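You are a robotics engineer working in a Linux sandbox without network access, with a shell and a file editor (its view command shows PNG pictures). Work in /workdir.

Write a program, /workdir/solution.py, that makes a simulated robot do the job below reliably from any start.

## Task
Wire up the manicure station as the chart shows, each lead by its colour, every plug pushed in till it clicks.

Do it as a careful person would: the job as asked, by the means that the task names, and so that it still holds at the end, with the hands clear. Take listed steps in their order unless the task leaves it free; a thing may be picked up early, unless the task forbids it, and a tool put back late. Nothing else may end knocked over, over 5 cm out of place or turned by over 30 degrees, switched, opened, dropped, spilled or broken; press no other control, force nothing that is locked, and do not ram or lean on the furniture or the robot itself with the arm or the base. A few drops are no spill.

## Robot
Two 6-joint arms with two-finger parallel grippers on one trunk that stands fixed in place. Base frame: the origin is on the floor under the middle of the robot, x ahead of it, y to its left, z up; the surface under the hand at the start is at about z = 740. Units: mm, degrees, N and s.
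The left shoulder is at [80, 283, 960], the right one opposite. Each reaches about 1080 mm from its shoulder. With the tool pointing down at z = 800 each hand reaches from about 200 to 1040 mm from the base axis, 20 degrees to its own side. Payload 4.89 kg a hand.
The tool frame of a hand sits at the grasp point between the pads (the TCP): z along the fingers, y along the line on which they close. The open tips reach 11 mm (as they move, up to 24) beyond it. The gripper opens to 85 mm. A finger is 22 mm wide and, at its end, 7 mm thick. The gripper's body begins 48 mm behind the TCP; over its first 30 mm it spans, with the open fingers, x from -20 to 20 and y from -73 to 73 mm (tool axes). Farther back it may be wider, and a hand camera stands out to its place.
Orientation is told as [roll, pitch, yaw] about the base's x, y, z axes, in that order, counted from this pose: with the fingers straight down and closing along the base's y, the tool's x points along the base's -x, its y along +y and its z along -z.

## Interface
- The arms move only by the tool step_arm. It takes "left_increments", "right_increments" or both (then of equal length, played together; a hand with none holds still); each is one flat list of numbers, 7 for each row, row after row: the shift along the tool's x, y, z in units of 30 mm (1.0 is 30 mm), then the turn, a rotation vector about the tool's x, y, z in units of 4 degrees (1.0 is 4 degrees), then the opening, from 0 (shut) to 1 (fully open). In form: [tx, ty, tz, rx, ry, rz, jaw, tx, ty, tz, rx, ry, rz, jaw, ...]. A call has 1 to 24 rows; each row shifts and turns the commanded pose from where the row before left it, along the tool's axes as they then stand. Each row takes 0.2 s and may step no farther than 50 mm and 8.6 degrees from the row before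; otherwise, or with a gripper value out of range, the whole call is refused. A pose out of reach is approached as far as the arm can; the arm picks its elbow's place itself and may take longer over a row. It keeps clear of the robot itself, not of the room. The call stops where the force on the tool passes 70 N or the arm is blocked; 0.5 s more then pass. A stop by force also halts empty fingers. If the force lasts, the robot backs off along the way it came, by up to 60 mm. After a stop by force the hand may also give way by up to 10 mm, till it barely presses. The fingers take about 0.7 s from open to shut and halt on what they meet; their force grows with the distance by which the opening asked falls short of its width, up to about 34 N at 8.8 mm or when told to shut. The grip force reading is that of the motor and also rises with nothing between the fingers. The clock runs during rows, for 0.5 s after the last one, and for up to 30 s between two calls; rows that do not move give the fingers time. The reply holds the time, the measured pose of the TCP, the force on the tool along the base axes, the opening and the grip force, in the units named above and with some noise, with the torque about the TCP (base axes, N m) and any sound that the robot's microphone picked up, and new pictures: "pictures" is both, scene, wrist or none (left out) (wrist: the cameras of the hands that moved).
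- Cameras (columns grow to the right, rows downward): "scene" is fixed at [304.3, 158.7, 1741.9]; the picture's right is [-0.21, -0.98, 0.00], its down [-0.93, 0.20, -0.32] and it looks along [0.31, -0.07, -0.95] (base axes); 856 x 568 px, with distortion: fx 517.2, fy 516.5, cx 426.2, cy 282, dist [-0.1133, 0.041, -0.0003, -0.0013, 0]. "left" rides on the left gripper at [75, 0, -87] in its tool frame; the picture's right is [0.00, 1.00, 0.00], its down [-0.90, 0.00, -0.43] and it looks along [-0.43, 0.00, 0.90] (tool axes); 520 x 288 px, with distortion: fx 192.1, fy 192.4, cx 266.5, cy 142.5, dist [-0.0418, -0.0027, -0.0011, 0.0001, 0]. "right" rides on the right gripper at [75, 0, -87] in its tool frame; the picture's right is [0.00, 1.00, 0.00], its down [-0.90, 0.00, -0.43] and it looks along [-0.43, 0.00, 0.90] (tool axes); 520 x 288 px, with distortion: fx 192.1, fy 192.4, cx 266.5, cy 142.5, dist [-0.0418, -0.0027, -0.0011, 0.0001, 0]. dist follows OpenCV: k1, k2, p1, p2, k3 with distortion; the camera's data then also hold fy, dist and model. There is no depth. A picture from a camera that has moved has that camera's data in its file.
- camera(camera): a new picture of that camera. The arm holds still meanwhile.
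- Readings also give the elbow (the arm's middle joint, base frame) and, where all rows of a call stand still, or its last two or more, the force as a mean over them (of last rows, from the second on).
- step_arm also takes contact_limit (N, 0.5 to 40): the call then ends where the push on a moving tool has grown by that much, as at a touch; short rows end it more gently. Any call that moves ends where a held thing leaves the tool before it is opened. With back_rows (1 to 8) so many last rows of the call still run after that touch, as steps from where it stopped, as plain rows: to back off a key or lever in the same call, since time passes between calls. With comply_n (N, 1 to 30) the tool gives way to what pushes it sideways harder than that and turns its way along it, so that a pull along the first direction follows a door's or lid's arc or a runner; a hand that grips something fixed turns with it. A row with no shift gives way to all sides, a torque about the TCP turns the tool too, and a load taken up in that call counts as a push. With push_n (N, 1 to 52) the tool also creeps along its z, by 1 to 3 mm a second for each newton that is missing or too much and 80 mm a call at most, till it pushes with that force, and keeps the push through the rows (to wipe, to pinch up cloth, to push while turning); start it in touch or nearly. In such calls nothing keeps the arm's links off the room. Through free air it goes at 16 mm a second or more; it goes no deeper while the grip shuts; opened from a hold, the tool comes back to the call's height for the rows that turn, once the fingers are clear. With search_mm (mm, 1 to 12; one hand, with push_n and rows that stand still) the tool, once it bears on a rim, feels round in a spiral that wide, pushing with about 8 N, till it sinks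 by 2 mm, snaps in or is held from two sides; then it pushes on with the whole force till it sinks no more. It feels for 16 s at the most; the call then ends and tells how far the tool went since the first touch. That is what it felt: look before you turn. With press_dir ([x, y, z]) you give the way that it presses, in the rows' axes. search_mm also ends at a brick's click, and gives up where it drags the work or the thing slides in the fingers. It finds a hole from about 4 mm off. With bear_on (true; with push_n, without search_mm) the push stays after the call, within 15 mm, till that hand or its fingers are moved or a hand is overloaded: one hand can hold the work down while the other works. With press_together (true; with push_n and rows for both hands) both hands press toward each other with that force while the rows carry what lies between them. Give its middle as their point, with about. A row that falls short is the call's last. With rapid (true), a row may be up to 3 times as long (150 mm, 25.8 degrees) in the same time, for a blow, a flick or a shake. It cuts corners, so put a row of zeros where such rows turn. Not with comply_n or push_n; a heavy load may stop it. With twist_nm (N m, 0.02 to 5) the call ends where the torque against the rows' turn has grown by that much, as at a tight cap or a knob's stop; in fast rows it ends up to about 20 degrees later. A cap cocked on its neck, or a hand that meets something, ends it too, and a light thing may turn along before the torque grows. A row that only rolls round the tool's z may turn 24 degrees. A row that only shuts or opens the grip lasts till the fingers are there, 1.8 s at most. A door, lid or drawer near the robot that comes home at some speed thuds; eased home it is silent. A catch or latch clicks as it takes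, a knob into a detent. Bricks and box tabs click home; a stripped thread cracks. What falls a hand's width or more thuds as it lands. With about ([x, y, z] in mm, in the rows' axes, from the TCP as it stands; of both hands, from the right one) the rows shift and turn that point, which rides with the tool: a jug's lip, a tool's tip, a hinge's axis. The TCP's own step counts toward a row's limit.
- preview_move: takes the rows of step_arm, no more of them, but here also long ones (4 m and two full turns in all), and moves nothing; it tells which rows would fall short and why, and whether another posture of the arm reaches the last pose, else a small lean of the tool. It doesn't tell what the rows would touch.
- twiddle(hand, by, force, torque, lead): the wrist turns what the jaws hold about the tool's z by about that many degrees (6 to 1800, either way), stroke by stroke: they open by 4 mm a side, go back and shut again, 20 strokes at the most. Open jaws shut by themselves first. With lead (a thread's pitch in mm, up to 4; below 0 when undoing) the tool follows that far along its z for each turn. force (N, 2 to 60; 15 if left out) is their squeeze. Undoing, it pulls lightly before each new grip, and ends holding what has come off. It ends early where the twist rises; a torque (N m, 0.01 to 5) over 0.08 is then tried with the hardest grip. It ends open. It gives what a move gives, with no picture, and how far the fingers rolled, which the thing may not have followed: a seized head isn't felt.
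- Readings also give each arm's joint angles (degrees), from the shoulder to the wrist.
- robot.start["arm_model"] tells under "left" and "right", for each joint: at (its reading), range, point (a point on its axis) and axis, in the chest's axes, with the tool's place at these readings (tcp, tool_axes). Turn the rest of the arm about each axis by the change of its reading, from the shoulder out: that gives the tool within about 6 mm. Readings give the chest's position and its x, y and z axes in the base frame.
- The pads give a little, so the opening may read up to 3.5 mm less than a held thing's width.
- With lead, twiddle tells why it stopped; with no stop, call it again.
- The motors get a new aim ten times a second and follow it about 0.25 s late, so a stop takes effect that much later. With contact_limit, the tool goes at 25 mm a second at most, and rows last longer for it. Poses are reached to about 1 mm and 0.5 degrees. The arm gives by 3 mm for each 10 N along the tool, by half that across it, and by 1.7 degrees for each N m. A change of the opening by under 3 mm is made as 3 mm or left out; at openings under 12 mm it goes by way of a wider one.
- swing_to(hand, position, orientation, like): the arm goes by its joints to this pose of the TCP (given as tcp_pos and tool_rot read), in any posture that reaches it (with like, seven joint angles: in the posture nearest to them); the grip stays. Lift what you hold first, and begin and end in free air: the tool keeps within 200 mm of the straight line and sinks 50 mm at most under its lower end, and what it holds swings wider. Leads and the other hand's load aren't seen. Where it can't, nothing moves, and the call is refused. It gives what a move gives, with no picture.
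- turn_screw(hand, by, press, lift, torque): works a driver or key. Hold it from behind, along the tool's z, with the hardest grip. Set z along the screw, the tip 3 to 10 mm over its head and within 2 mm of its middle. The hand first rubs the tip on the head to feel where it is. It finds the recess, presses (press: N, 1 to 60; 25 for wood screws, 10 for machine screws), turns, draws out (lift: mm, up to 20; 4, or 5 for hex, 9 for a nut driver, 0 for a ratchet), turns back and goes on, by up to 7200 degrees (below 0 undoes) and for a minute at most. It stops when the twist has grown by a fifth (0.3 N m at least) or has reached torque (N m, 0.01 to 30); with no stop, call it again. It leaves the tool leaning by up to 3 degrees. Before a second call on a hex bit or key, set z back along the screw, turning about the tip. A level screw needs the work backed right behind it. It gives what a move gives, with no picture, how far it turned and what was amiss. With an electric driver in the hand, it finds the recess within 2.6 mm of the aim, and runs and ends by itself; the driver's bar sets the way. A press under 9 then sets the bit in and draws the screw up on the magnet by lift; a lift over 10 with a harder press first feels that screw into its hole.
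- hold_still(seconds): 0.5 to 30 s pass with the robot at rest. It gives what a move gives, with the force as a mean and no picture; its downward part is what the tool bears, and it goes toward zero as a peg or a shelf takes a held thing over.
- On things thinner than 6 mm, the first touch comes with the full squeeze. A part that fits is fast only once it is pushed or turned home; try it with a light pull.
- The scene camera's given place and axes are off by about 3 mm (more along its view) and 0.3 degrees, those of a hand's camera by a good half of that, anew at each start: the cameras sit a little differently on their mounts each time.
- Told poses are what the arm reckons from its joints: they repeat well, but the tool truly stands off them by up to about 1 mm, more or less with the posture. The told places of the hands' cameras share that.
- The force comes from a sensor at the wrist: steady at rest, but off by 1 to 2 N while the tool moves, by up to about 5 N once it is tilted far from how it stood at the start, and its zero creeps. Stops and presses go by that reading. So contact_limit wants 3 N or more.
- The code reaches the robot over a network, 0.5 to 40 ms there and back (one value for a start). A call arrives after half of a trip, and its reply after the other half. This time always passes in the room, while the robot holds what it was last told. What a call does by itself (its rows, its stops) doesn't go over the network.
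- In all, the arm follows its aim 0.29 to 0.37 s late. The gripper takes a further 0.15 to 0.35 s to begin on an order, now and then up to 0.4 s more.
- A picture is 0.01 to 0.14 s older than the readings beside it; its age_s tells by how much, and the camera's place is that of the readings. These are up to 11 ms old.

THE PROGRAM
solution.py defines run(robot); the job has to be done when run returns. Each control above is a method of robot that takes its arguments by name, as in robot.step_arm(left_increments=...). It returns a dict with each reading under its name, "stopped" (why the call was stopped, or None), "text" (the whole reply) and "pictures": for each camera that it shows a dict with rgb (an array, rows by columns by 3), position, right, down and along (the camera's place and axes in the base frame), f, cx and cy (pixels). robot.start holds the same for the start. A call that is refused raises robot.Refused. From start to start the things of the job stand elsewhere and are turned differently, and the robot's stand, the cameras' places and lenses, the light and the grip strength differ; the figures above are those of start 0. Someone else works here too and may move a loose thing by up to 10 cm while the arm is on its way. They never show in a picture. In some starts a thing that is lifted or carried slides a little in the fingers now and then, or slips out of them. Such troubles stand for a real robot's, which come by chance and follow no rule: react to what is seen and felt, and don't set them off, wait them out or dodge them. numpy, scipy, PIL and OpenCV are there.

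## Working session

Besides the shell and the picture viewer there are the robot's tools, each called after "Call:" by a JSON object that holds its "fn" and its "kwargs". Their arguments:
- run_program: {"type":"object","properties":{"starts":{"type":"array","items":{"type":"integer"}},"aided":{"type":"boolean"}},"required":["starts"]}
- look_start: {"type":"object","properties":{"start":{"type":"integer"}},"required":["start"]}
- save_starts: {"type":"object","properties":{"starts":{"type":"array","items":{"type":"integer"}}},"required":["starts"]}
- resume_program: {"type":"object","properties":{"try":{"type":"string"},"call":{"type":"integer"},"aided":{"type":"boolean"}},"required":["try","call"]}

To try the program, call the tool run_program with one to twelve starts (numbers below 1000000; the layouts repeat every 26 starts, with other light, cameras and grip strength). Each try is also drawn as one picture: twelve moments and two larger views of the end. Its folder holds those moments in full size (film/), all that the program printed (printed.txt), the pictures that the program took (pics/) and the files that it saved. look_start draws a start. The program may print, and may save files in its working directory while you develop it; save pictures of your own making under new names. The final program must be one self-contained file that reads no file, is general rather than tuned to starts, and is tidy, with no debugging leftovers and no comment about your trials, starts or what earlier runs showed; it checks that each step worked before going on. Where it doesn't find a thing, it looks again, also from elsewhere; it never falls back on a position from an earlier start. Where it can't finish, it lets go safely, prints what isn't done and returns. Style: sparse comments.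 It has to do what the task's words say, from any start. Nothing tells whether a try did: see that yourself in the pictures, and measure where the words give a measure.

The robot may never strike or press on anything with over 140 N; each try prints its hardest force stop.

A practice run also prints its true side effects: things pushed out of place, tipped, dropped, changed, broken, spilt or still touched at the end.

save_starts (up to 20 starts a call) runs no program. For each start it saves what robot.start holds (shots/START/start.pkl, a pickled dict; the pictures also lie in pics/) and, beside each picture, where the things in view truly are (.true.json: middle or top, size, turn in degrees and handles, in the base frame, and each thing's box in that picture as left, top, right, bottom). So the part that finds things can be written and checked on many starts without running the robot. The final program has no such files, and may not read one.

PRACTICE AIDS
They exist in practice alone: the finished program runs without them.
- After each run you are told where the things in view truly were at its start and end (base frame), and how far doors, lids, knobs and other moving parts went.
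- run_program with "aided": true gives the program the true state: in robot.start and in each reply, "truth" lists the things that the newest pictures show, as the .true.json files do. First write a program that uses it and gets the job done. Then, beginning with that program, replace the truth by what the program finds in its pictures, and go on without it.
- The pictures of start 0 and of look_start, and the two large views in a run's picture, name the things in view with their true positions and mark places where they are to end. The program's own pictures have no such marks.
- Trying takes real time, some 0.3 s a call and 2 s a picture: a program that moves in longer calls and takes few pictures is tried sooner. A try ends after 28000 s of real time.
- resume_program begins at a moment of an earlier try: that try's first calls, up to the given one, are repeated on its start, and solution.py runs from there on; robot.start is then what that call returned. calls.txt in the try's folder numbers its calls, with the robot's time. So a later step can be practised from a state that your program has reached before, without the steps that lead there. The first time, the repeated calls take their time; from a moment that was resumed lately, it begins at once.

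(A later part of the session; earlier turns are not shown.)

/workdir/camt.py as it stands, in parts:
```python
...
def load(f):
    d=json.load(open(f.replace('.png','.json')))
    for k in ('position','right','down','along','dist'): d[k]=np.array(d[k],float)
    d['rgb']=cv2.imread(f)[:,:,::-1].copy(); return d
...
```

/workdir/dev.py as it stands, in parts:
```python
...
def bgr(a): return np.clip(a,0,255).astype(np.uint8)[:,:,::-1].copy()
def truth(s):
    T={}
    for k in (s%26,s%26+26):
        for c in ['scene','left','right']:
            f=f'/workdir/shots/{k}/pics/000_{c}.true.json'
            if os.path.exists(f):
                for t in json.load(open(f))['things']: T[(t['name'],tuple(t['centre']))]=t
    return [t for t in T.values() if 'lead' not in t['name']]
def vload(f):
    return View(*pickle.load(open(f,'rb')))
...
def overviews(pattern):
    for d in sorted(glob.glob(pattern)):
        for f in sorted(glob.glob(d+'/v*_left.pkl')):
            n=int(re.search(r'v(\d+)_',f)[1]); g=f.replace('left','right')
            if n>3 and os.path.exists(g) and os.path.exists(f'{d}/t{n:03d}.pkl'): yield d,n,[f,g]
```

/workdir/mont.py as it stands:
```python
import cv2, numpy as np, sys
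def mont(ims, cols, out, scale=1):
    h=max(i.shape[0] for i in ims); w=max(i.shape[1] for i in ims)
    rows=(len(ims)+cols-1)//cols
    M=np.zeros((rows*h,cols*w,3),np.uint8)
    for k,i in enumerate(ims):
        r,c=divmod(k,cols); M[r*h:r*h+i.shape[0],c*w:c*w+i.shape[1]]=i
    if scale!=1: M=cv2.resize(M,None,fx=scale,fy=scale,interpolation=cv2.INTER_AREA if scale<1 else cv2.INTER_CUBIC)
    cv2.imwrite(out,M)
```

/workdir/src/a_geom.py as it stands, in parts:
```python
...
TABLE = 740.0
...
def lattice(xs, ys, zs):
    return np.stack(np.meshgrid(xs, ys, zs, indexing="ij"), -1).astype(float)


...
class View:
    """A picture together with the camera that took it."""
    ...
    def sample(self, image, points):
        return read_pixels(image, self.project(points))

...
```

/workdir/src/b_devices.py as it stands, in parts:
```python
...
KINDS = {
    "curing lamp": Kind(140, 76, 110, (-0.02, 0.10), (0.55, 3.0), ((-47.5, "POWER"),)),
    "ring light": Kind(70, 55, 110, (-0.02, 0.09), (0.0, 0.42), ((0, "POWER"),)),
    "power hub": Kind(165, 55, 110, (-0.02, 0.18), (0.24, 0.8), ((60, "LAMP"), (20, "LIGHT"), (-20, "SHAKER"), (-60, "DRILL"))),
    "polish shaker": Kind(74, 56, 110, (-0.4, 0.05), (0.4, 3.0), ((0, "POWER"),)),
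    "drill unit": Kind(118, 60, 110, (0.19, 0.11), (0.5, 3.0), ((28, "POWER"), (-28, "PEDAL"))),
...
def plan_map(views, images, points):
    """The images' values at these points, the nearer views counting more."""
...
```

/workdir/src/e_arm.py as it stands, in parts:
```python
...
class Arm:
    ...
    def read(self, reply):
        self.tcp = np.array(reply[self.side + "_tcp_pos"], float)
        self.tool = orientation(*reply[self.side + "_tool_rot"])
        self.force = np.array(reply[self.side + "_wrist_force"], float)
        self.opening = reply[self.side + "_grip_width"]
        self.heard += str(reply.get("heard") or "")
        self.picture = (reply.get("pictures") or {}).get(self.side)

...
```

```bash
cd /workdir && cat src/g_task.py
```

```text
End = namedtuple("End", "colour device label")
# The chart; each lead's left socket comes first.
WIRING = [End("purple", "curing lamp", "POWER"), End("purple", "power hub", "LAMP"),
          End("yellow", "ring light", "POWER"), End("yellow", "power hub", "LIGHT"),
          End("green", "power hub", "SHAKER"), End("green", "polish shaker", "POWER"),
          End("red", "power hub", "DRILL"), End("red", "drill unit", "POWER"),
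          End("blue", "drill unit", "PEDAL"), End("blue", "foot pedal", "SIGNAL")]
STIFFNESS = 3.3
CARRY_Z = TABLE + 60
WIDTHS = {"body": (10.5, 14.5), "loose": (2, 19), "cable": (0.5, 9)}
MOST_ROUNDS = 45
MOST_SETBACKS = 14


class Station:
    def __init__(self, robot):
        self.robot = robot
        self.left, self.right = self.arms = Arm(robot, "left"), Arm(robot, "right")
        self.devices = {}
        self.surveyed = False
        self.rail = None
        self.views = []
        self.loose = {}
        self.done = set()
        self.stuck = set()
        self.tries = Counter()
        self.setbacks = Counter()
        self.bad_grips = []

    def note(self, *words):
        pass

    def socket(self, end):
        return Pose(self.devices[end.device].at([0, self.aside(end), SOCKET_Z - TABLE]), self.devices[end.device].yaw)

    @staticmethod
    def aside(end):
        return next(offset for offset, label in KINDS[end.device].sockets if label == end.label)

    def look_with_both(self, x, left_y, right_y):
        for arm in self.arms:
            arm.jaw = 1.0
        goals = {arm: (np.array([x, y, 960.0]), tool_for(0, 10)) for arm, y in zip(self.arms, (left_y, right_y))}
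        if drive(goals, rest=1, pictures="wrist"):
            raise Setback("the arms were stopped on the way to their lookout")
        return [arm.view() for arm in self.arms]

    def look_round(self):
        """Look over the table, from another place after each time that no plug was in sight."""
        back, aside = ((180, 0), (250, 110), (250, -110), (130, 90), (130, -90))[self.setbacks[None] % 5]
        middle = self.devices["power hub"].place[1] - 30 + aside
        self.views = self.look_with_both(self.rail - back, middle + 200, middle - 200)

    def survey(self):
        x = (600, 660, 560)[self.setbacks[None] % 3]
        shots = [(arm, arm.picture, arm.tcp, arm.tool, arm.opening)
                 for left_y, right_y in ((420, -60), (260, -220), (100, -380))
                 for arm, _ in zip(self.arms, self.look_with_both(x, left_y, right_y))]
        for arm in self.arms:
            arm.shift = camera_shift([View(*shot) for owner, *shot in shots if owner is arm])
        self.views = [View(*shot, arm.shift) for arm, *shot in shots]
        found = find_devices(self.views)
        if len(found) < len(KINDS):
            raise Setback("not in sight: " + ", ".join(name for name in KINDS if name not in found))
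        for name, pose in found.items():
            fitted = fit_front(self.views, KINDS[name], pose, reach=12)
            self.devices[name] = fitted if fitted.score > 0.4 else pose
            self.note("device", name, self.devices[name])
        backs = [pose.place[0] + KINDS[name].width / 4 * abs(heading(pose.yaw)[1]) for name, pose in self.devices.items()]
        self.rail = self.rail or max(back for back in backs if back < np.median(backs) + 45) - 1
        self.surveyed = True
        self.note("rail", self.rail)

    def take_over(self, arm, place, tool):
        """Bring one open hand here while the other makes room."""
        other = self.right if arm is self.left else self.left
        arm.jaw = 1.0
        parked = np.array([540.0, 470.0 * other.outward, 1000.0])
        if drive({arm: (place, tool), other: (parked, tool_for(0, 10))}):
            raise Setback("the arms were stopped on their way")

    def inspect(self, arm, name, aside=0.0):
        """Look down on a front from a safe height and fit it anew."""
        pose = self.devices[name]
        view = arm.look(pose.at([-60, aside, 140]), tool_for(pose.yaw, 30), jaw=1)
        fitted = fit_front([view], KINDS[name], pose)
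        self.note("inspect", name, fitted)
        if fitted.score < 0.55:
            self.surveyed = False
            raise Setback(f"the {name} is not where it was")
        self.devices[name] = fitted
        return view

    def approach(self, arm, name, aside=0.0):
        pose = self.devices[name]
        self.take_over(arm, pose.at([-90, aside, 180]), tool_for(pose.yaw, 30))
        return self.inspect(arm, name, aside)

    def is_backed(self, name):
        pose = self.devices[name]
        return pose.place[0] > self.rail + 40 or (abs(pose.yaw) < 1.6 and pose.place[0] > self.rail - 3)

    def back_against_rail(self, arm, name):
        """Push a device home with the shut fingers, so that it cannot give way to a plug."""
        middle = -32 if name == "curing lamp" else 0
        height = 47 if any(end.device == name for end in self.done | self.stuck) else 25
        tool = tool_for(0)
        nose = tool @ [-PAD_HALF, 0, SHUT_REACH]
        for attempt in range(3):
            if self.is_backed(name):
                return
            pose = self.devices[name]
            aside = middle or np.sign(pose.yaw) * KINDS[name].width / 4 * (attempt > 0)
            start = pose.at([0, aside, height]) - nose
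            settled = Pose(np.array([self.rail, pose.at([100, 0, 0])[1], TABLE]), 0.0)
            arm.travel(start + [-15, 0, 60], tool, jaw=0)
            arm.travel(start + [-6, 0, 0], rest=2)
            zero = arm.force
            arm.move(settled.at([3, aside, height]) - nose, step=4, contact_limit=35)
            while (zero - arm.force)[0] < 24 and arm.aim[0] + nose[0] < self.rail + 20:
                if arm.move(arm.aim + [3, 0, 0]):
                    break
            self.note("pushed", name, arm.tcp + nose, arm.force - zero)
            settled.place[0] = arm.tcp[0] + nose[0]
            arm.move(arm.aim + [-22, 0, 3])
            arm.move(arm.aim + UP * 50)
            self.devices[name] = settled
            self.inspect(arm, name, middle)
            if self.devices[name].place[0] > self.rail + 3:
                self.rail = self.devices[name].place[0]

    def square_devices(self):
        for name, pose in self.devices.items():
            if not self.is_backed(name):
                arm = self.left if pose.place[1] > 0 else self.right
                self.approach(arm, name)
                self.back_against_rail(arm, name)
                arm.travel(arm.aim + [-30, 0, 50])

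    def plugs_in(self, views, colour, xs, ys):
        seated = [self.socket(end).at([-BODY_HALF - 8 * (end in self.stuck), 0, 0])
                  for end in self.done | self.stuck if end.colour == colour]

        def is_seated(plug):
            return any(np.linalg.norm(view.project(plug.place) - view.project(place))
                       < 13 * view.focal[0] / np.linalg.norm(place - view.position) for view in views for place in seated)

        plugs = find_plugs(views, colour, (xs[0], min(xs[1], self.rail + 5)), ys)
        return [plug for plug in plugs if not is_seated(plug)][:2 - len(seated)]

    def neighbours(self, plug):
        return [other for plugs in self.loose.values() for other in plugs if np.linalg.norm(other.place - plug.place) > 10]

    def pairings(self, plugs, ends):
        """Which plug of a lead may go to which socket next, at what cost, so that the cable does not cross itself."""
        if len(plugs) < 2:
            return [(plug, end, np.linalg.norm(plug.place - self.socket(end).place) / 3 + 1000 * (len(ends) > 1))
                    for plug in plugs for end in ends]
        leftward = sum(heading(plug.yaw + 90) for plug in plugs) + [0, 0.3, 0]
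        plugs = sorted(plugs, key=lambda plug: -plug.at([-30, 0, 0]) @ leftward)
        outward = [side * (self.socket(end).place[1] - plug.place[1]) for side, plug, end in zip((1, -1), plugs, ends)]
        ahead = np.mean([plug.place[0] for plug in plugs]) - self.rail
        return [(plug, end, 700 + ahead + 1.5 * (max(outward) - way)) for plug, end, way in zip(plugs, ends, outward)]

    def choose(self):
        """The next plug and its socket: a begun lead comes first, then the rearmost, which the others would sweep over."""
        open_ends = [end for end in WIRING if end not in self.done | self.stuck]
        self.loose = {colour: self.plugs_in(self.views, colour, (self.rail - 360, self.rail + 5), (-680, 680))
                      for colour in dict.fromkeys(end.colour for end in open_ends)}
        jobs = []
        for colour, plugs in self.loose.items():
            self.note("loose", colour, plugs)
            for plug, end, cost in self.pairings(plugs, [end for end in open_ends if end.colour == colour]):
                grips, _ = plan_grips(best_view(self.views, plug.place), colour, plug, self.neighbours(plug),
                                      self.devices, self.rail)
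                cost += 60 * (not grips or grips[0].kind != "body") + 400 * max(self.setbacks[end] - 1, 0)
                jobs.append((cost, plug, end))
        if not jobs:
            raise Setback("no loose plug is in sight")
        return min(jobs, key=lambda job: job[0])[1:]

    def examine(self, arm, colour, plug):
        """Look at a plug from close by, following it if it has moved."""
        for _ in range(3):
            yaw = np.clip(plug.yaw, -60, 60)
            place = tcp_for(plug.place, yaw) + UP * 80 - heading(yaw) * 10
            while not hand_fits(self.devices, place, tool_for(yaw), 60):
                place = place + [-10, 0, 0]
            view = arm.look(place, tool_for(yaw), jaw=0.7)
            near = self.plugs_in([view], colour, plug.place[0] + np.array([-130, 130]), plug.place[1] + np.array([-130, 130]))
            seen = min(near, key=lambda other: np.linalg.norm(other.place - plug.place), default=None)
            self.note("close", colour, seen)
            if seen is None or np.linalg.norm(seen.place - plug.place) > 40:
                break
            self.loose[colour] = [other for other in self.loose[colour] if other is not plug] + [seen]
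            if np.linalg.norm(seen.place - plug.place) < 15 and abs(np.clip(seen.yaw, -60, 60) - yaw) < 25:
                return view, seen
            plug = seen
        raise Setback(f"the {colour} plug is not where it was")

    def take(self, arm, grip):
        """Lower the fingers round a lead and shut them; returns how much higher than meant they stand."""
        self.bad_grips.append(grip)
        arm.travel(grip.tcp + UP * 55, grip.tool, grip.opening / FULL_OPENING)
        arm.settle(grip.tcp + UP * 18)
        stopped = arm.move(arm.aim - UP * 18, step=3, contact_limit=5)
        raised = arm.tcp[2] - grip.tcp[2]
        self.note("down", grip.kind, arm.tcp - grip.tcp, arm.force)
        if stopped and raised > 3:
            raise Setback("something lies under the fingers")
        arm.move(jaw=0, pictures="wrist" if grip.kind == "body" else None)
        self.note("shut", arm.opening)
        if not arm.holds(*WIDTHS[grip.kind]):
            raise Setback("the fingers missed the lead")
        self.bad_grips.pop()
        return raised

    def relay(self, arm, end, plug, grip, draw_back):
        """Lay a crowded plug on a bare spot, pointing at the devices."""
        spot = free_spot(self.views, end.colour, plug, self.neighbours(plug), self.rail, self.socket(end).place)
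        self.note("relay", spot, draw_back)
        self.take(arm, grip)
        arm.travel(arm.aim - heading(plug.yaw) * draw_back + UP * 2, step=10)
        arm.travel(arm.aim + UP * 35, step=15)
        place = spot + plug.local(grip.tcp)
        arm.travel(place + UP * 35, step=15)
        arm.travel(tool=tool_for(wrap(grip.yaw - plug.yaw), 0))
        arm.move(place + UP * 0.5, step=5, contact_limit=6)

    def carry(self, arm, end, plug, draw_back):
        socket, pin = self.socket(end), PINS[end.colour]
        body = plug.place - heading(plug.yaw) * draw_back
        if draw_back:
            arm.travel(tcp_for(body + UP * 2, plug.yaw), step=10)
        lane = min(self.rail, socket.place[0]) - BODY_HALF - pin - (22 if abs(plug.yaw) < 50 else 110)
        body = np.array([min(body[0], lane), body[1], CARRY_Z])
        arm.travel(tcp_for(body, plug.yaw), step=15)
        if abs(plug.yaw) >= 50:
            arm.travel(tcp_for(body, 0), tool_for(0))
        above = socket.at([-BODY_HALF - pin - 22, 0, CARRY_Z - SOCKET_Z])
        arm.travel(tcp_for(above, socket.yaw), tool_for(socket.yaw), step=20)

    def seat_in_hand(self, arm, colour, yaw, raised):
        return fit_held_plug(arm.view(), colour, Pose(arm.tcp - tcp_for(np.zeros(3), yaw) - UP * raised, yaw))

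    def push(self, arm, end, home, most):
        """Push a plug on in short steps till it clicks or takes this force, then ease off; tells if it clicked."""
        axis = heading(self.socket(end).yaw)
        arm.move(rest=2)
        zero, arm.heard = arm.force, ""
        step = axis * 9
        for _ in range(24):
            stopped = arm.move(arm.aim + step, step=2.5)
            load = arm.force - zero
            push = -load @ axis
            self.note("push", frame(self.socket(end).yaw) @ (arm.tcp - home), frame(self.socket(end).yaw) @ load, arm.heard)
            if "snap" in arm.heard or stopped or push > most or (arm.tcp - home) @ axis > 12:
                break
            step = axis * np.clip((home - arm.aim) @ axis, 2.5, 9 if push < 10 else 4) + 0.15 * (load + push * axis)
        arm.move(arm.aim - axis * max(push - 2, 0) / STIFFNESS)
        return "snap" in arm.heard

    def plug_in(self, arm, end, plug, grip, draw_back):
        socket, pin = self.socket(end), PINS[end.colour]
        axis = heading(socket.yaw)
        raised = self.take(arm, grip)
        first_seat, first_match = self.seat_in_hand(arm, end.colour, plug.yaw, raised)
        self.carry(arm, end, plug, draw_back)
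        home = tcp_for(socket.at([-BODY_HALF, 0, raised]), socket.yaw)
        arm.travel(home - axis * (pin + 22), step=15, rest=1, pictures="wrist")
        seat, match = self.seat_in_hand(arm, end.colour, socket.yaw, raised)
        self.note("seat", end.colour, first_seat, round(first_match, 2), "slid", seat - first_seat, round(match, 2), arm.opening)
        if not arm.holds(*WIDTHS["body"]) or match < 0.6:
            raise Setback(f"the {end.colour} plug has slid in the fingers")
        arm.settle(home - axis * (pin + 5))
        if self.push(arm, end, home, 38):
            self.done.add(end)
        elif arm.move(home - axis * (pin + 22), step=2, contact_limit=5):
            self.stuck.add(end)
        else:
            raise Setback(f"the {end.colour} plug missed the {end.device}'s socket")

    def lay_down(self, arm):
        if arm.jaw == 0 and arm.holds(0.5, 19):
            arm.move(np.array([*arm.aim[:2], TABLE + SHUT_REACH + 3]), step=5, contact_limit=6)

    def let_go(self, arm):
        arm.move(jaw=min(arm.opening + 11, 30) / FULL_OPENING)
        arm.move(arm.aim + UP * 30, step=15)
        arm.move(np.array([min(arm.aim[0], self.rail - 70), arm.aim[1], max(arm.aim[2], TABLE + 150)]), step=30)

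    def connect(self, plug, end):
        arm = self.left if plug.place[1] + 2 * self.socket(end).place[1] > 120 else self.right
        self.approach(arm, end.device, self.aside(end))
        self.back_against_rail(arm, end.device)
        view, plug = self.examine(arm, end.colour, plug)
        grips, draw_back = plan_grips(view, end.colour, plug, self.neighbours(plug), self.devices, self.rail,
                                      bold=self.tries[end] % 3 == 2)
        self.tries[end] += 1
        self.note("grips", [(grip.kind, round(float(grip.cost), 1)) for grip in grips[:4]], draw_back)
        if not grips:
            raise Setback(f"there is no room to take the {end.colour} plug")
        grip = min(grips, key=lambda grip: grip.cost + 10 * sum(
            bad.kind == grip.kind and np.linalg.norm(bad.tcp - grip.tcp) < 12 for bad in self.bad_grips))
        try:
            (self.plug_in if grip.kind == "body" else self.relay)(arm, end, plug, grip, draw_back)
        except Setback:
            self.lay_down(arm)
            raise
        finally:
            self.let_go(arm)

    def arm_for(self, end):
        return self.left if self.socket(end).place[1] > 40 else self.right

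    def gap(self, view, end):
        """How far a plug stands out of its socket; None if there is none in it."""
        gap, match = fit_seated_plug(view, end.colour, self.socket(end))
        self.note("gap", *end, round(gap, 1), round(match, 2))
        return gap if match > 0.6 else None

    def press_home(self, end):
        """Push a plug that sticks in its socket from behind, with the fingers shut round its sleeve."""
        arm = self.arm_for(end)
        self.approach(arm, end.device, self.aside(end))
        self.back_against_rail(arm, end.device)
        gap = self.gap(self.inspect(arm, end.device, self.aside(end)), end)
        if gap is None:
            return self.stuck.remove(end)
        socket = self.socket(end)
        home = tcp_for(socket.at([-2 * BODY_HALF - 7.5, 0, -3]), socket.yaw)
        start = home - heading(socket.yaw) * (gap + 5)
        try:
            arm.travel(start + UP * 45, tool_for(socket.yaw), 18 / FULL_OPENING)
            if arm.move(start, step=4, contact_limit=5):
                raise Setback("something lies under the fingers")
            arm.move(jaw=7 / FULL_OPENING)
            clicked = self.push(arm, end, home, 52)
        finally:
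            self.let_go(arm)
        if not clicked:
            gap = self.gap(self.inspect(arm, end.device, self.aside(end)), end)
            if gap is None or gap > 3:
                raise Setback(f"the {end.colour} plug does not click into the {end.device}")
        self.stuck.remove(end)
        self.done.add(end)

    def verify(self):
        """Look at every socket once more, and take those off the list whose plug has come out."""
        for name in KINDS:
            ends = [end for end in WIRING if end.device == name]
            view = self.approach(self.arm_for(ends[0]), name, np.mean([self.aside(end) for end in ends]))
            for end in ends:
                gap = self.gap(view, end)
                if gap is None or gap > 5:
                    self.done.remove(end)
                    self.stuck.add(end)
        return len(self.done) == len(WIRING)

    def work(self):
        for _ in range(MOST_ROUNDS):
            end = None
            try:
                if not self.surveyed:
                    self.survey()
                    self.square_devices()
                if len(self.done) == len(WIRING) and self.verify():
                    return
                if stuck := [end for end in WIRING if end in self.stuck and self.setbacks[end] < 3]:
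                    end = stuck[0]
                    self.press_home(end)
                else:
                    self.look_round()
                    plug, end = self.choose()
                    self.note("job", plug, *end)
                    self.connect(plug, end)
            except Setback as setback:
                self.note("SETBACK", setback)
                self.setbacks[end] += 1
                if sum(self.setbacks.values()) >= MOST_SETBACKS:
                    return


def run(robot):
    station = Station(robot)
    station.work()
    drive({arm: (np.array([540.0, 300.0 * arm.outward, 1000.0]), tool_for(0, 10)) for arm in station.arms})
    for end in WIRING:
        if end not in station.done:
            print(f"Not done: the {end.colour} lead to {end.label} on the {end.device}")
```

```bash
cd /workdir && cat dev.py lg.sh st.py mk.sh; ls runs | tail -30; ls runs/011_start0 | head -30; ls shots/0; ls shots/0/pics
```

```text
import sys,glob,json,pickle,re,os
import numpy as np, cv2
from mont import mont
def build(): return '\n\n'.join(open(f).read() for f in sorted(glob.glob('/workdir/src/[a-y]_*.py')))
exec(compile(build(),'built','exec'))
from camt import load
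def run007(s,cal=True):
    d=f'/workdir/runs/007_start{s}'; fs=[f for f in sorted(glob.glob(d+'/pics/*.png')) if not os.path.basename(f).startswith('000')]
    ls=[l for l in open(d+'/printed.txt') if l.startswith(' t ')]; out={'left':[],'right':[]}
    for f,l in zip(fs,ls):
        p=np.array(re.search(r' p \[(.*?)\]',l)[1].split(),float); r=eval(re.search(r'rot (\[.*?\])',l)[1]); w=float(re.search(r' w (\S+)',l)[1])
        out['left' if 'left' in f else 'right'].append((load(f),p,orientation(*r),w))
    V={}
    for h in out:
        sh=camera_shift([View(*a) for a in out[h][:3]]) if cal else np.zeros(3)
        V[h]=[View(*a,sh) for a in out[h]]
    return V
S007=[1,2,4,5,6,7,8,9,10,11,12]
def bgr(a): return np.clip(a,0,255).astype(np.uint8)[:,:,::-1].copy()
def truth(s):
    T={}
    for k in (s%26,s%26+26):
        for c in ['scene','left','right']:
            f=f'/workdir/shots/{k}/pics/000_{c}.true.json'
            if os.path.exists(f):
                for t in json.load(open(f))['things']: T[(t['name'],tuple(t['centre']))]=t
    return [t for t in T.values() if 'lead' not in t['name']]
def vload(f):
    return View(*pickle.load(open(f,'rb')))
def vshow(fs,cols=3,scale=1,out='/workdir/v/a.png',crop=None):
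    ims=[]
    for f in fs:
        i=bgr(pickle.load(open(f,'rb'))[0]['rgb'])[::-1,::-1].copy()
        if crop: i=i[crop[0]:crop[1],crop[2]:crop[3]].copy()
        cv2.putText(i,re.sub(r'.*runs/|start|.pkl','',f),(3,i.shape[0]-6),0,.4,(255,255,255)); ims.append(i)
    mont(ims,cols,out,scale)
np.set_printoptions(precision=1, suppress=True)
Pose.__repr__ = lambda p: f"<{p.place[0]:.1f},{p.place[1]:.1f} {p.yaw:.1f} s{p.score:.2f}>"
def tplugs(d,n):
    out=[]
    for t in pickle.load(open(f'{d}/t{n:03d}.pkl','rb')):
        if 'plug' in t['name']:
            c=t['name'].split()[0]; p=Pose(np.array(t['centre'],float),wrap(t['yaw']+90),t['tilt'])
            if c=='blue': p.place=p.at([-10,0,0])
            out.append((c,p))
    return out
def closes(pattern):
    for d in sorted(glob.glob(pattern)):
        for l in open(d+'/log.txt'):
            m=re.match(r'\[(\d+) t\d+\] close (\w+)',l)
            if m:
                f=glob.glob(f'{d}/v{int(m[1]):03d}_*.pkl')
                if f and os.path.exists(f'{d}/t{int(m[1]):03d}.pkl'): yield d,int(m[1]),m[2],f[0]
def overviews(pattern):
    for d in sorted(glob.glob(pattern)):
        for f in sorted(glob.glob(d+'/v*_left.pkl')):
            n=int(re.search(r'v(\d+)_',f)[1]); g=f.replace('left','right')
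            if n>3 and os.path.exists(g) and os.path.exists(f'{d}/t{n:03d}.pkl'): yield d,n,[f,g]
#!/bin/bash
# lg.sh run from to
awk -v a=$2 -v b=$3 '{n=substr($1,2)+0} n>=a && n<=b' runs/$1/log.txt | grep -v "${4:-zzzz}" | cut -c1-170
import re,glob,sys,numpy as np
np.set_printoptions(precision=1,suppress=True)
S=[]
for d in sorted(glob.glob(sys.argv[1])):
    out=[];mx=0;job=''
    for l in open(d+'/log.txt'):
        if ' job ' in l: job=l.split('> ')[1].strip(); mx=0
        m=re.search(r' push \[(.*?)\] \[(.*?)\] (.*)',l)
        if m:
            f=-float(m[2].split()[0]); mx=max(mx,f)
            if 'snap' in m[3]: out.append(f'{job[0]}{job.split()[-2][0]}{mx:.0f}')
        m=re.search(r'\[(\d+) .* seat (\w+) \[(.*?)\] (\S+) slid \[(.*?)\] (\S+)',l)
        if m: S.append((d[5:],m[1],m[2],np.array(m[3].split(),float),float(m[4]),np.array(m[5].split(),float),float(m[6])))
    print(d[5:],' '.join(out))
A=np.array([s[3] for s in S]);B=np.array([s[5] for s in S])
print('first',A.mean(0),A.std(0),'slid',B.mean(0),B.std(0),len(S))
for s in S:
    if abs(s[5][0])>2.8 or abs(s[5][1])>2.2 or abs(s[5][2])>6 or min(s[4],s[6])<0.88: print(*s)
#!/bin/bash
cd /workdir
python - "$@" <<'P'
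import glob,sys
fs=sorted(glob.glob('src/[a-y]_*.py'))+([] if 'final' in sys.argv else sorted(glob.glob('src/z_*.py')))
import re
parts=[open(f).read().strip('\n') for f in fs]
open('solution.py','w').write('\n\n\n'.join(parts)+'\n')
compile(open('solution.py').read(),'s','exec')
P
007_start2
007_start3
007_start4
007_start5
007_start6
007_start7
007_start8
007_start9
008_start0
008_start5
009_start0
009_start5
010_start0
010_start13
010_start14
010_start15
010_start3
010_start5
011_start0
011_start1
011_start10
011_start11
011_start12
011_start2
011_start4
011_start5
011_start6
011_start7
011_start8
011_start9
calls.txt
film
film.png
log.txt
pics
printed.txt
solution.py
t001.pkl
t002.pkl
t003.pkl
t004.pkl
t005.pkl
t006.pkl
t007.pkl
t008.pkl
t009.pkl
t010.pkl
t011.pkl
t012.pkl
t013.pkl
t014.pkl
t015.pkl
t016.pkl
t017.pkl
t018.pkl
t019.pkl
t020.pkl
t021.pkl
t022.pkl
t023.pkl
pics
start.pkl
000_left.json
000_left.png
000_left.true.json
000_right.json
000_right.png
000_right.true.json
000_scene.json
000_scene.png
000_scene.true.json
```

View /workdir/start0/pics/000_scene.png

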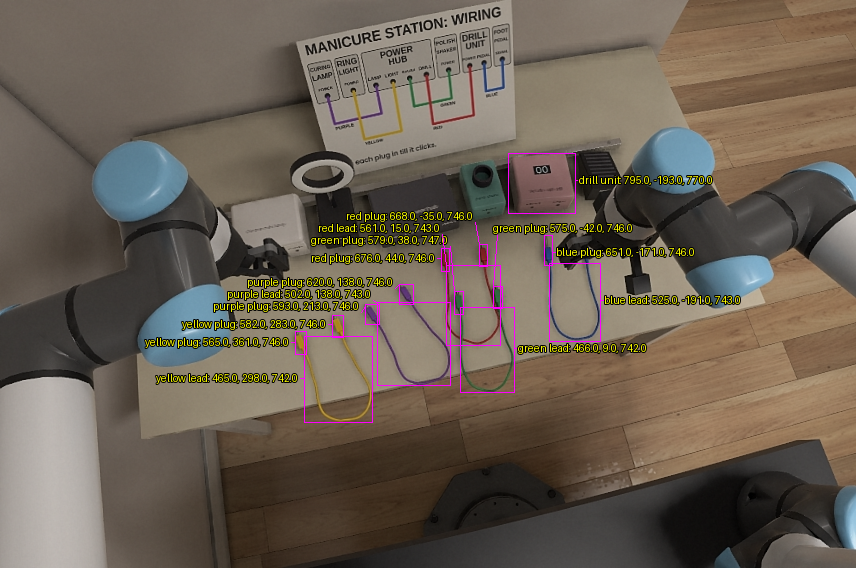

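```bash
cd /workdir && cat > ov.py <<'E'
from dev import *
import sys
ims=[]
for s in map(int,sys.argv[1:]):
    pic=pickle.load(open(f'shots/{s}/start.pkl','rb'))['pictures']['scene']
    v=View(pic)
    T=truth(s); hub=[t for t in T if 'hub' in t['name']]
    fx=np.median([t['centre'][0] for t in T if t['name'] in KINDS and t['name']!='foot pedal'])-55
    y0=hub[0]['centre'][1] if hub else 50
    pl=lattice(np.arange(fx+130,fx-340,-1.6),np.arange(y0+420,y0-560,-1.6),TABLE+4)[:,:,0]
    im=bgr(v.sample(v.rgb,pl)); cv2.putText(im,str(s),(5,20),0,.7,(0,255,255),2); ims.append(im)
mont(ims,3,'v/a.png',1)
E
python ov.py 0 1 2 3 4 5 6 7 8 9 10 11 && cp v/a.png v/a1.png && python ov.py 12 13 14 15 16 17 18 19 20 21 22 23 24 25 && cp v/a.png v/a2.png
```

```text
numpy/_core/fromnumeric.py:3860: RuntimeWarning: Mean of empty slice.
  return _methods._mean(a, axis=axis, dtype=dtype,
numpy/_core/_methods.py:144: RuntimeWarning: invalid value encountered in scalar divide
  ret = ret.dtype.type(ret / rcount)
Traceback (most recent call last):
  File "/workdir/ov.py", line 10, in <module>
    pl=lattice(np.arange(fx+130,fx-340,-1.6),np.arange(y0+420,y0-560,-1.6),TABLE+4)[:,:,0]
               ~~~~~~~~~^^^^^^^^^^^^^^^^^^^^
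ValueError: arange: cannot compute length
```

View /workdir/v/a1.png

```text
The path /workdir/v/a1.png does not exist. Please provide a valid path.
```

View /workdir/v/a2.png

```text
The path /workdir/v/a2.png does not exist. Please provide a valid path.
```

```bash
cd /workdir && cat > ov.py <<'E'
from dev import *
import sys
ims=[]
for s in map(int,sys.argv[1:]):
    pic=pickle.load(open(f'shots/{s}/start.pkl','rb'))['pictures']['scene']
    v=View(pic)
    T=truth(s)
    P=np.array([t['centre'] for t in T if 'plug' in t['name']])
    fx=P[:,0].max()+70
    y0=(P[:,1].max()+P[:,1].min())/2
    pl=lattice(np.arange(fx+130,fx-340,-1.9),np.arange(y0+480,y0-480,-1.9),TABLE+4)[:,:,0]
    im=bgr(v.sample(v.rgb,pl)); cv2.putText(im,str(s),(5,20),0,.7,(0,255,255),2); ims.append(im)
mont(ims,3,'v/a.png',1)
E
python ov.py 0 1 2 3 4 5 6 7 8 9 10 11 && cp v/a.png v/a1.png && python ov.py 12 13 14 15 16 17 18 19 20 21 22 23 24 25 && cp v/a.png v/a2.png
```

```text
(no output)
```

View /workdir/v/a1.png

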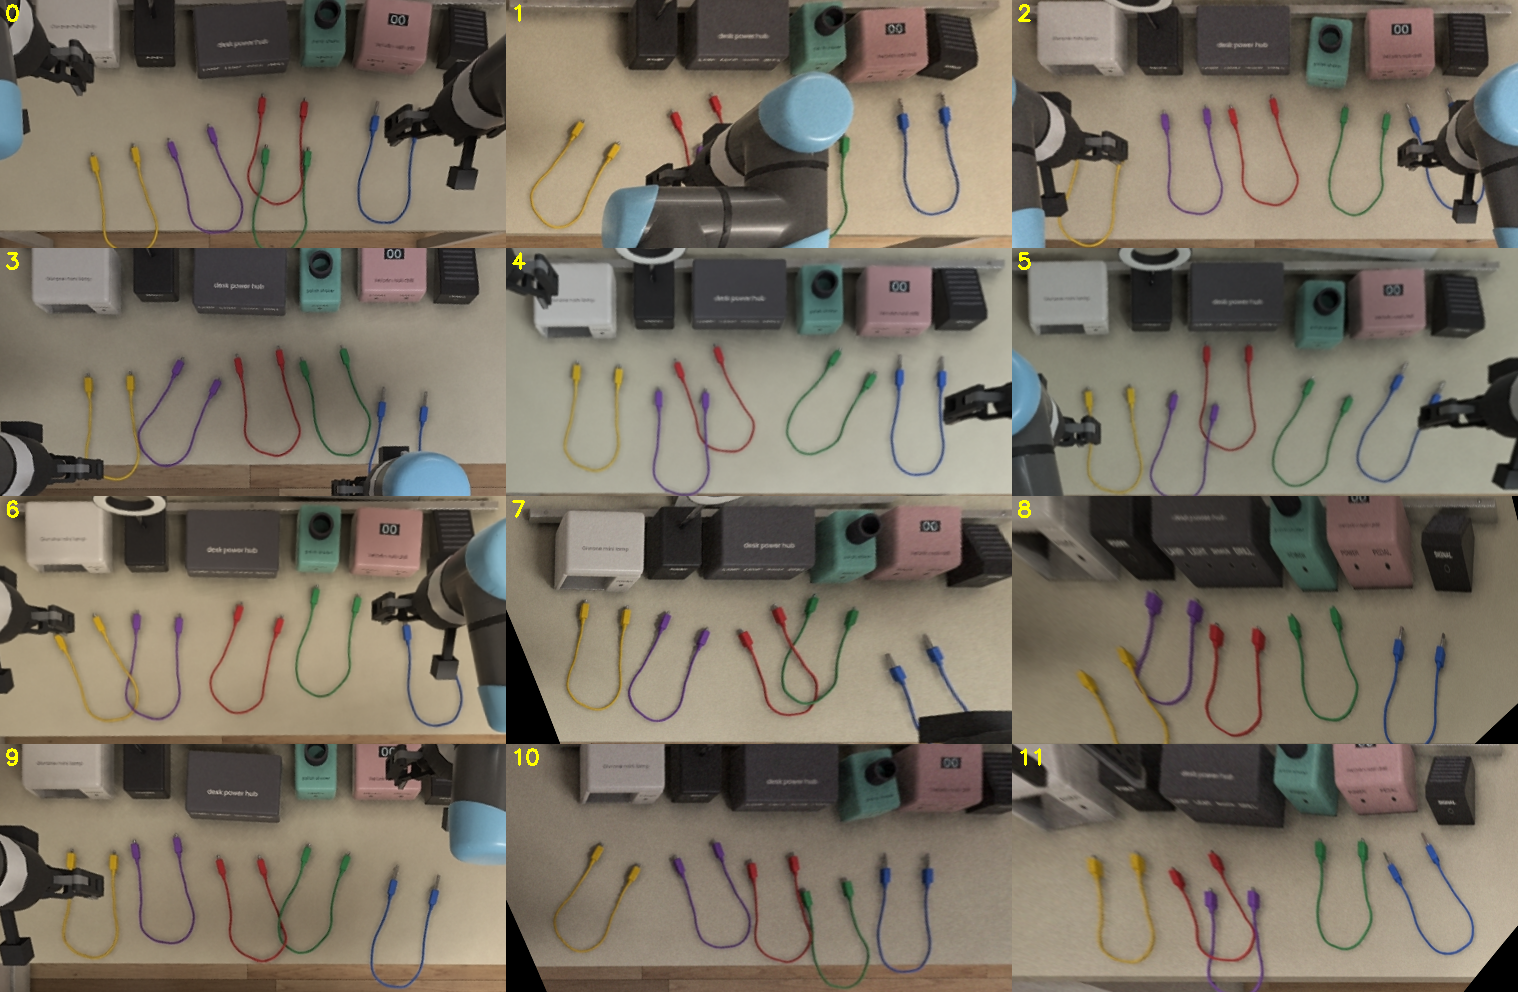

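View /workdir/v/a2.png

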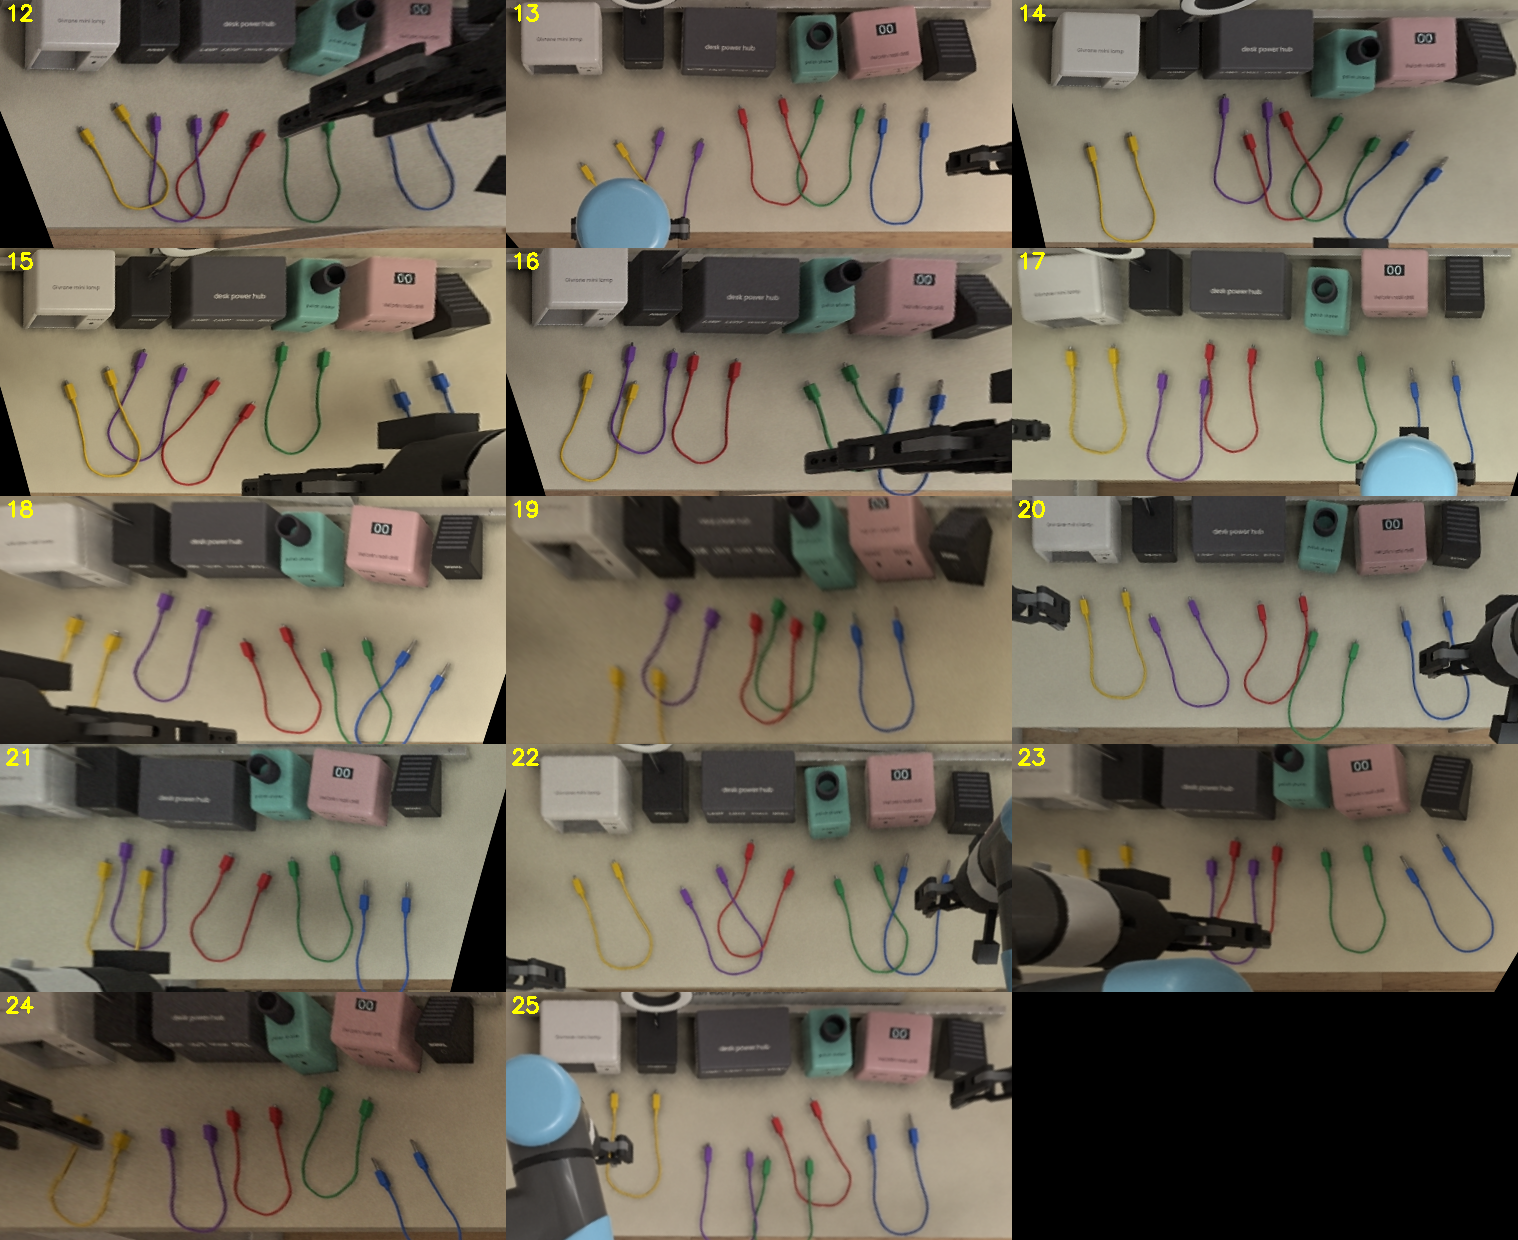

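View /workdir/runs/011_start2/film.png

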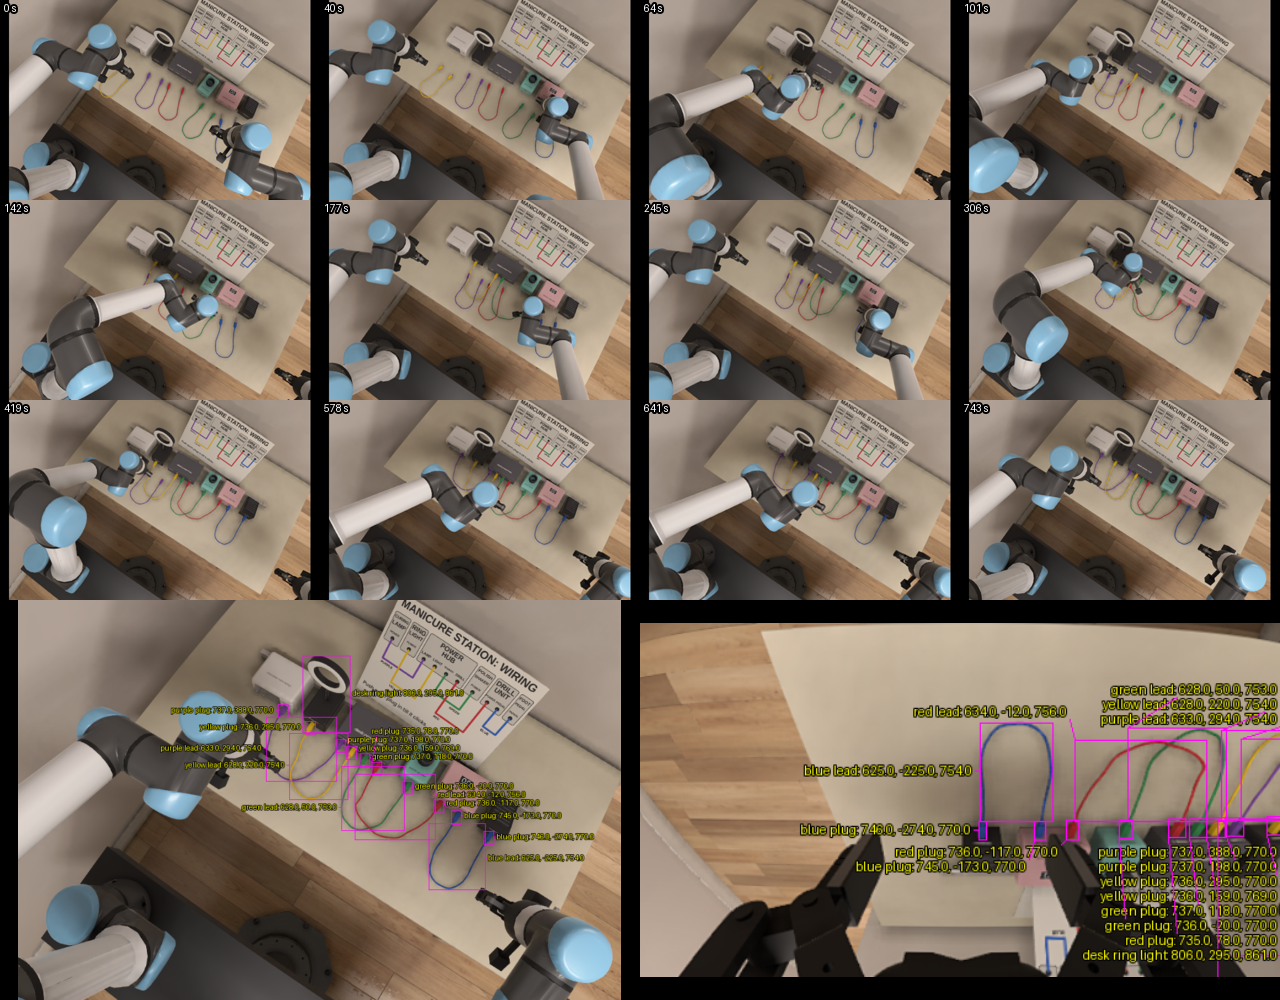

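```bash
cd /workdir && cat > ovr.py <<'E'
from dev import *
import sys
ims=[]
for d,n,fs in overviews('runs/'+sys.argv[1]):
    if len(sys.argv)>2 and not int(sys.argv[2])<=n<=int(sys.argv[3]): continue
    L=open(d+'/log.txt').read(); rail=float(re.search(r' rail (\S+)',L)[1]); y0=float(re.search(r'device power hub <[^,]*,(\S+)',L)[1])
    V=[vload(f) for f in fs]
    pl=lattice(np.arange(rail+30,rail-350,-1.9),np.arange(y0+420,y0-520,-1.9),TABLE+6)[:,:,0]
    im=bgr(np.stack([plan_map(V,[np.ascontiguousarray(v.rgb[...,k]) for v in V],pl) for k in range(3)],-1))
    m=re.search(rf'\[{n} t\d+\] job (.*)',L)
    cv2.putText(im,f'{d[5:]} {n} '+(m[1] if m else ''),(5,im.shape[0]-6),0,.4,(0,255,255),1); ims.append(im)
mont(ims[:18],3,'v/a.png',1)
E
python ovr.py 011_start2
```

```text
(no output)
```

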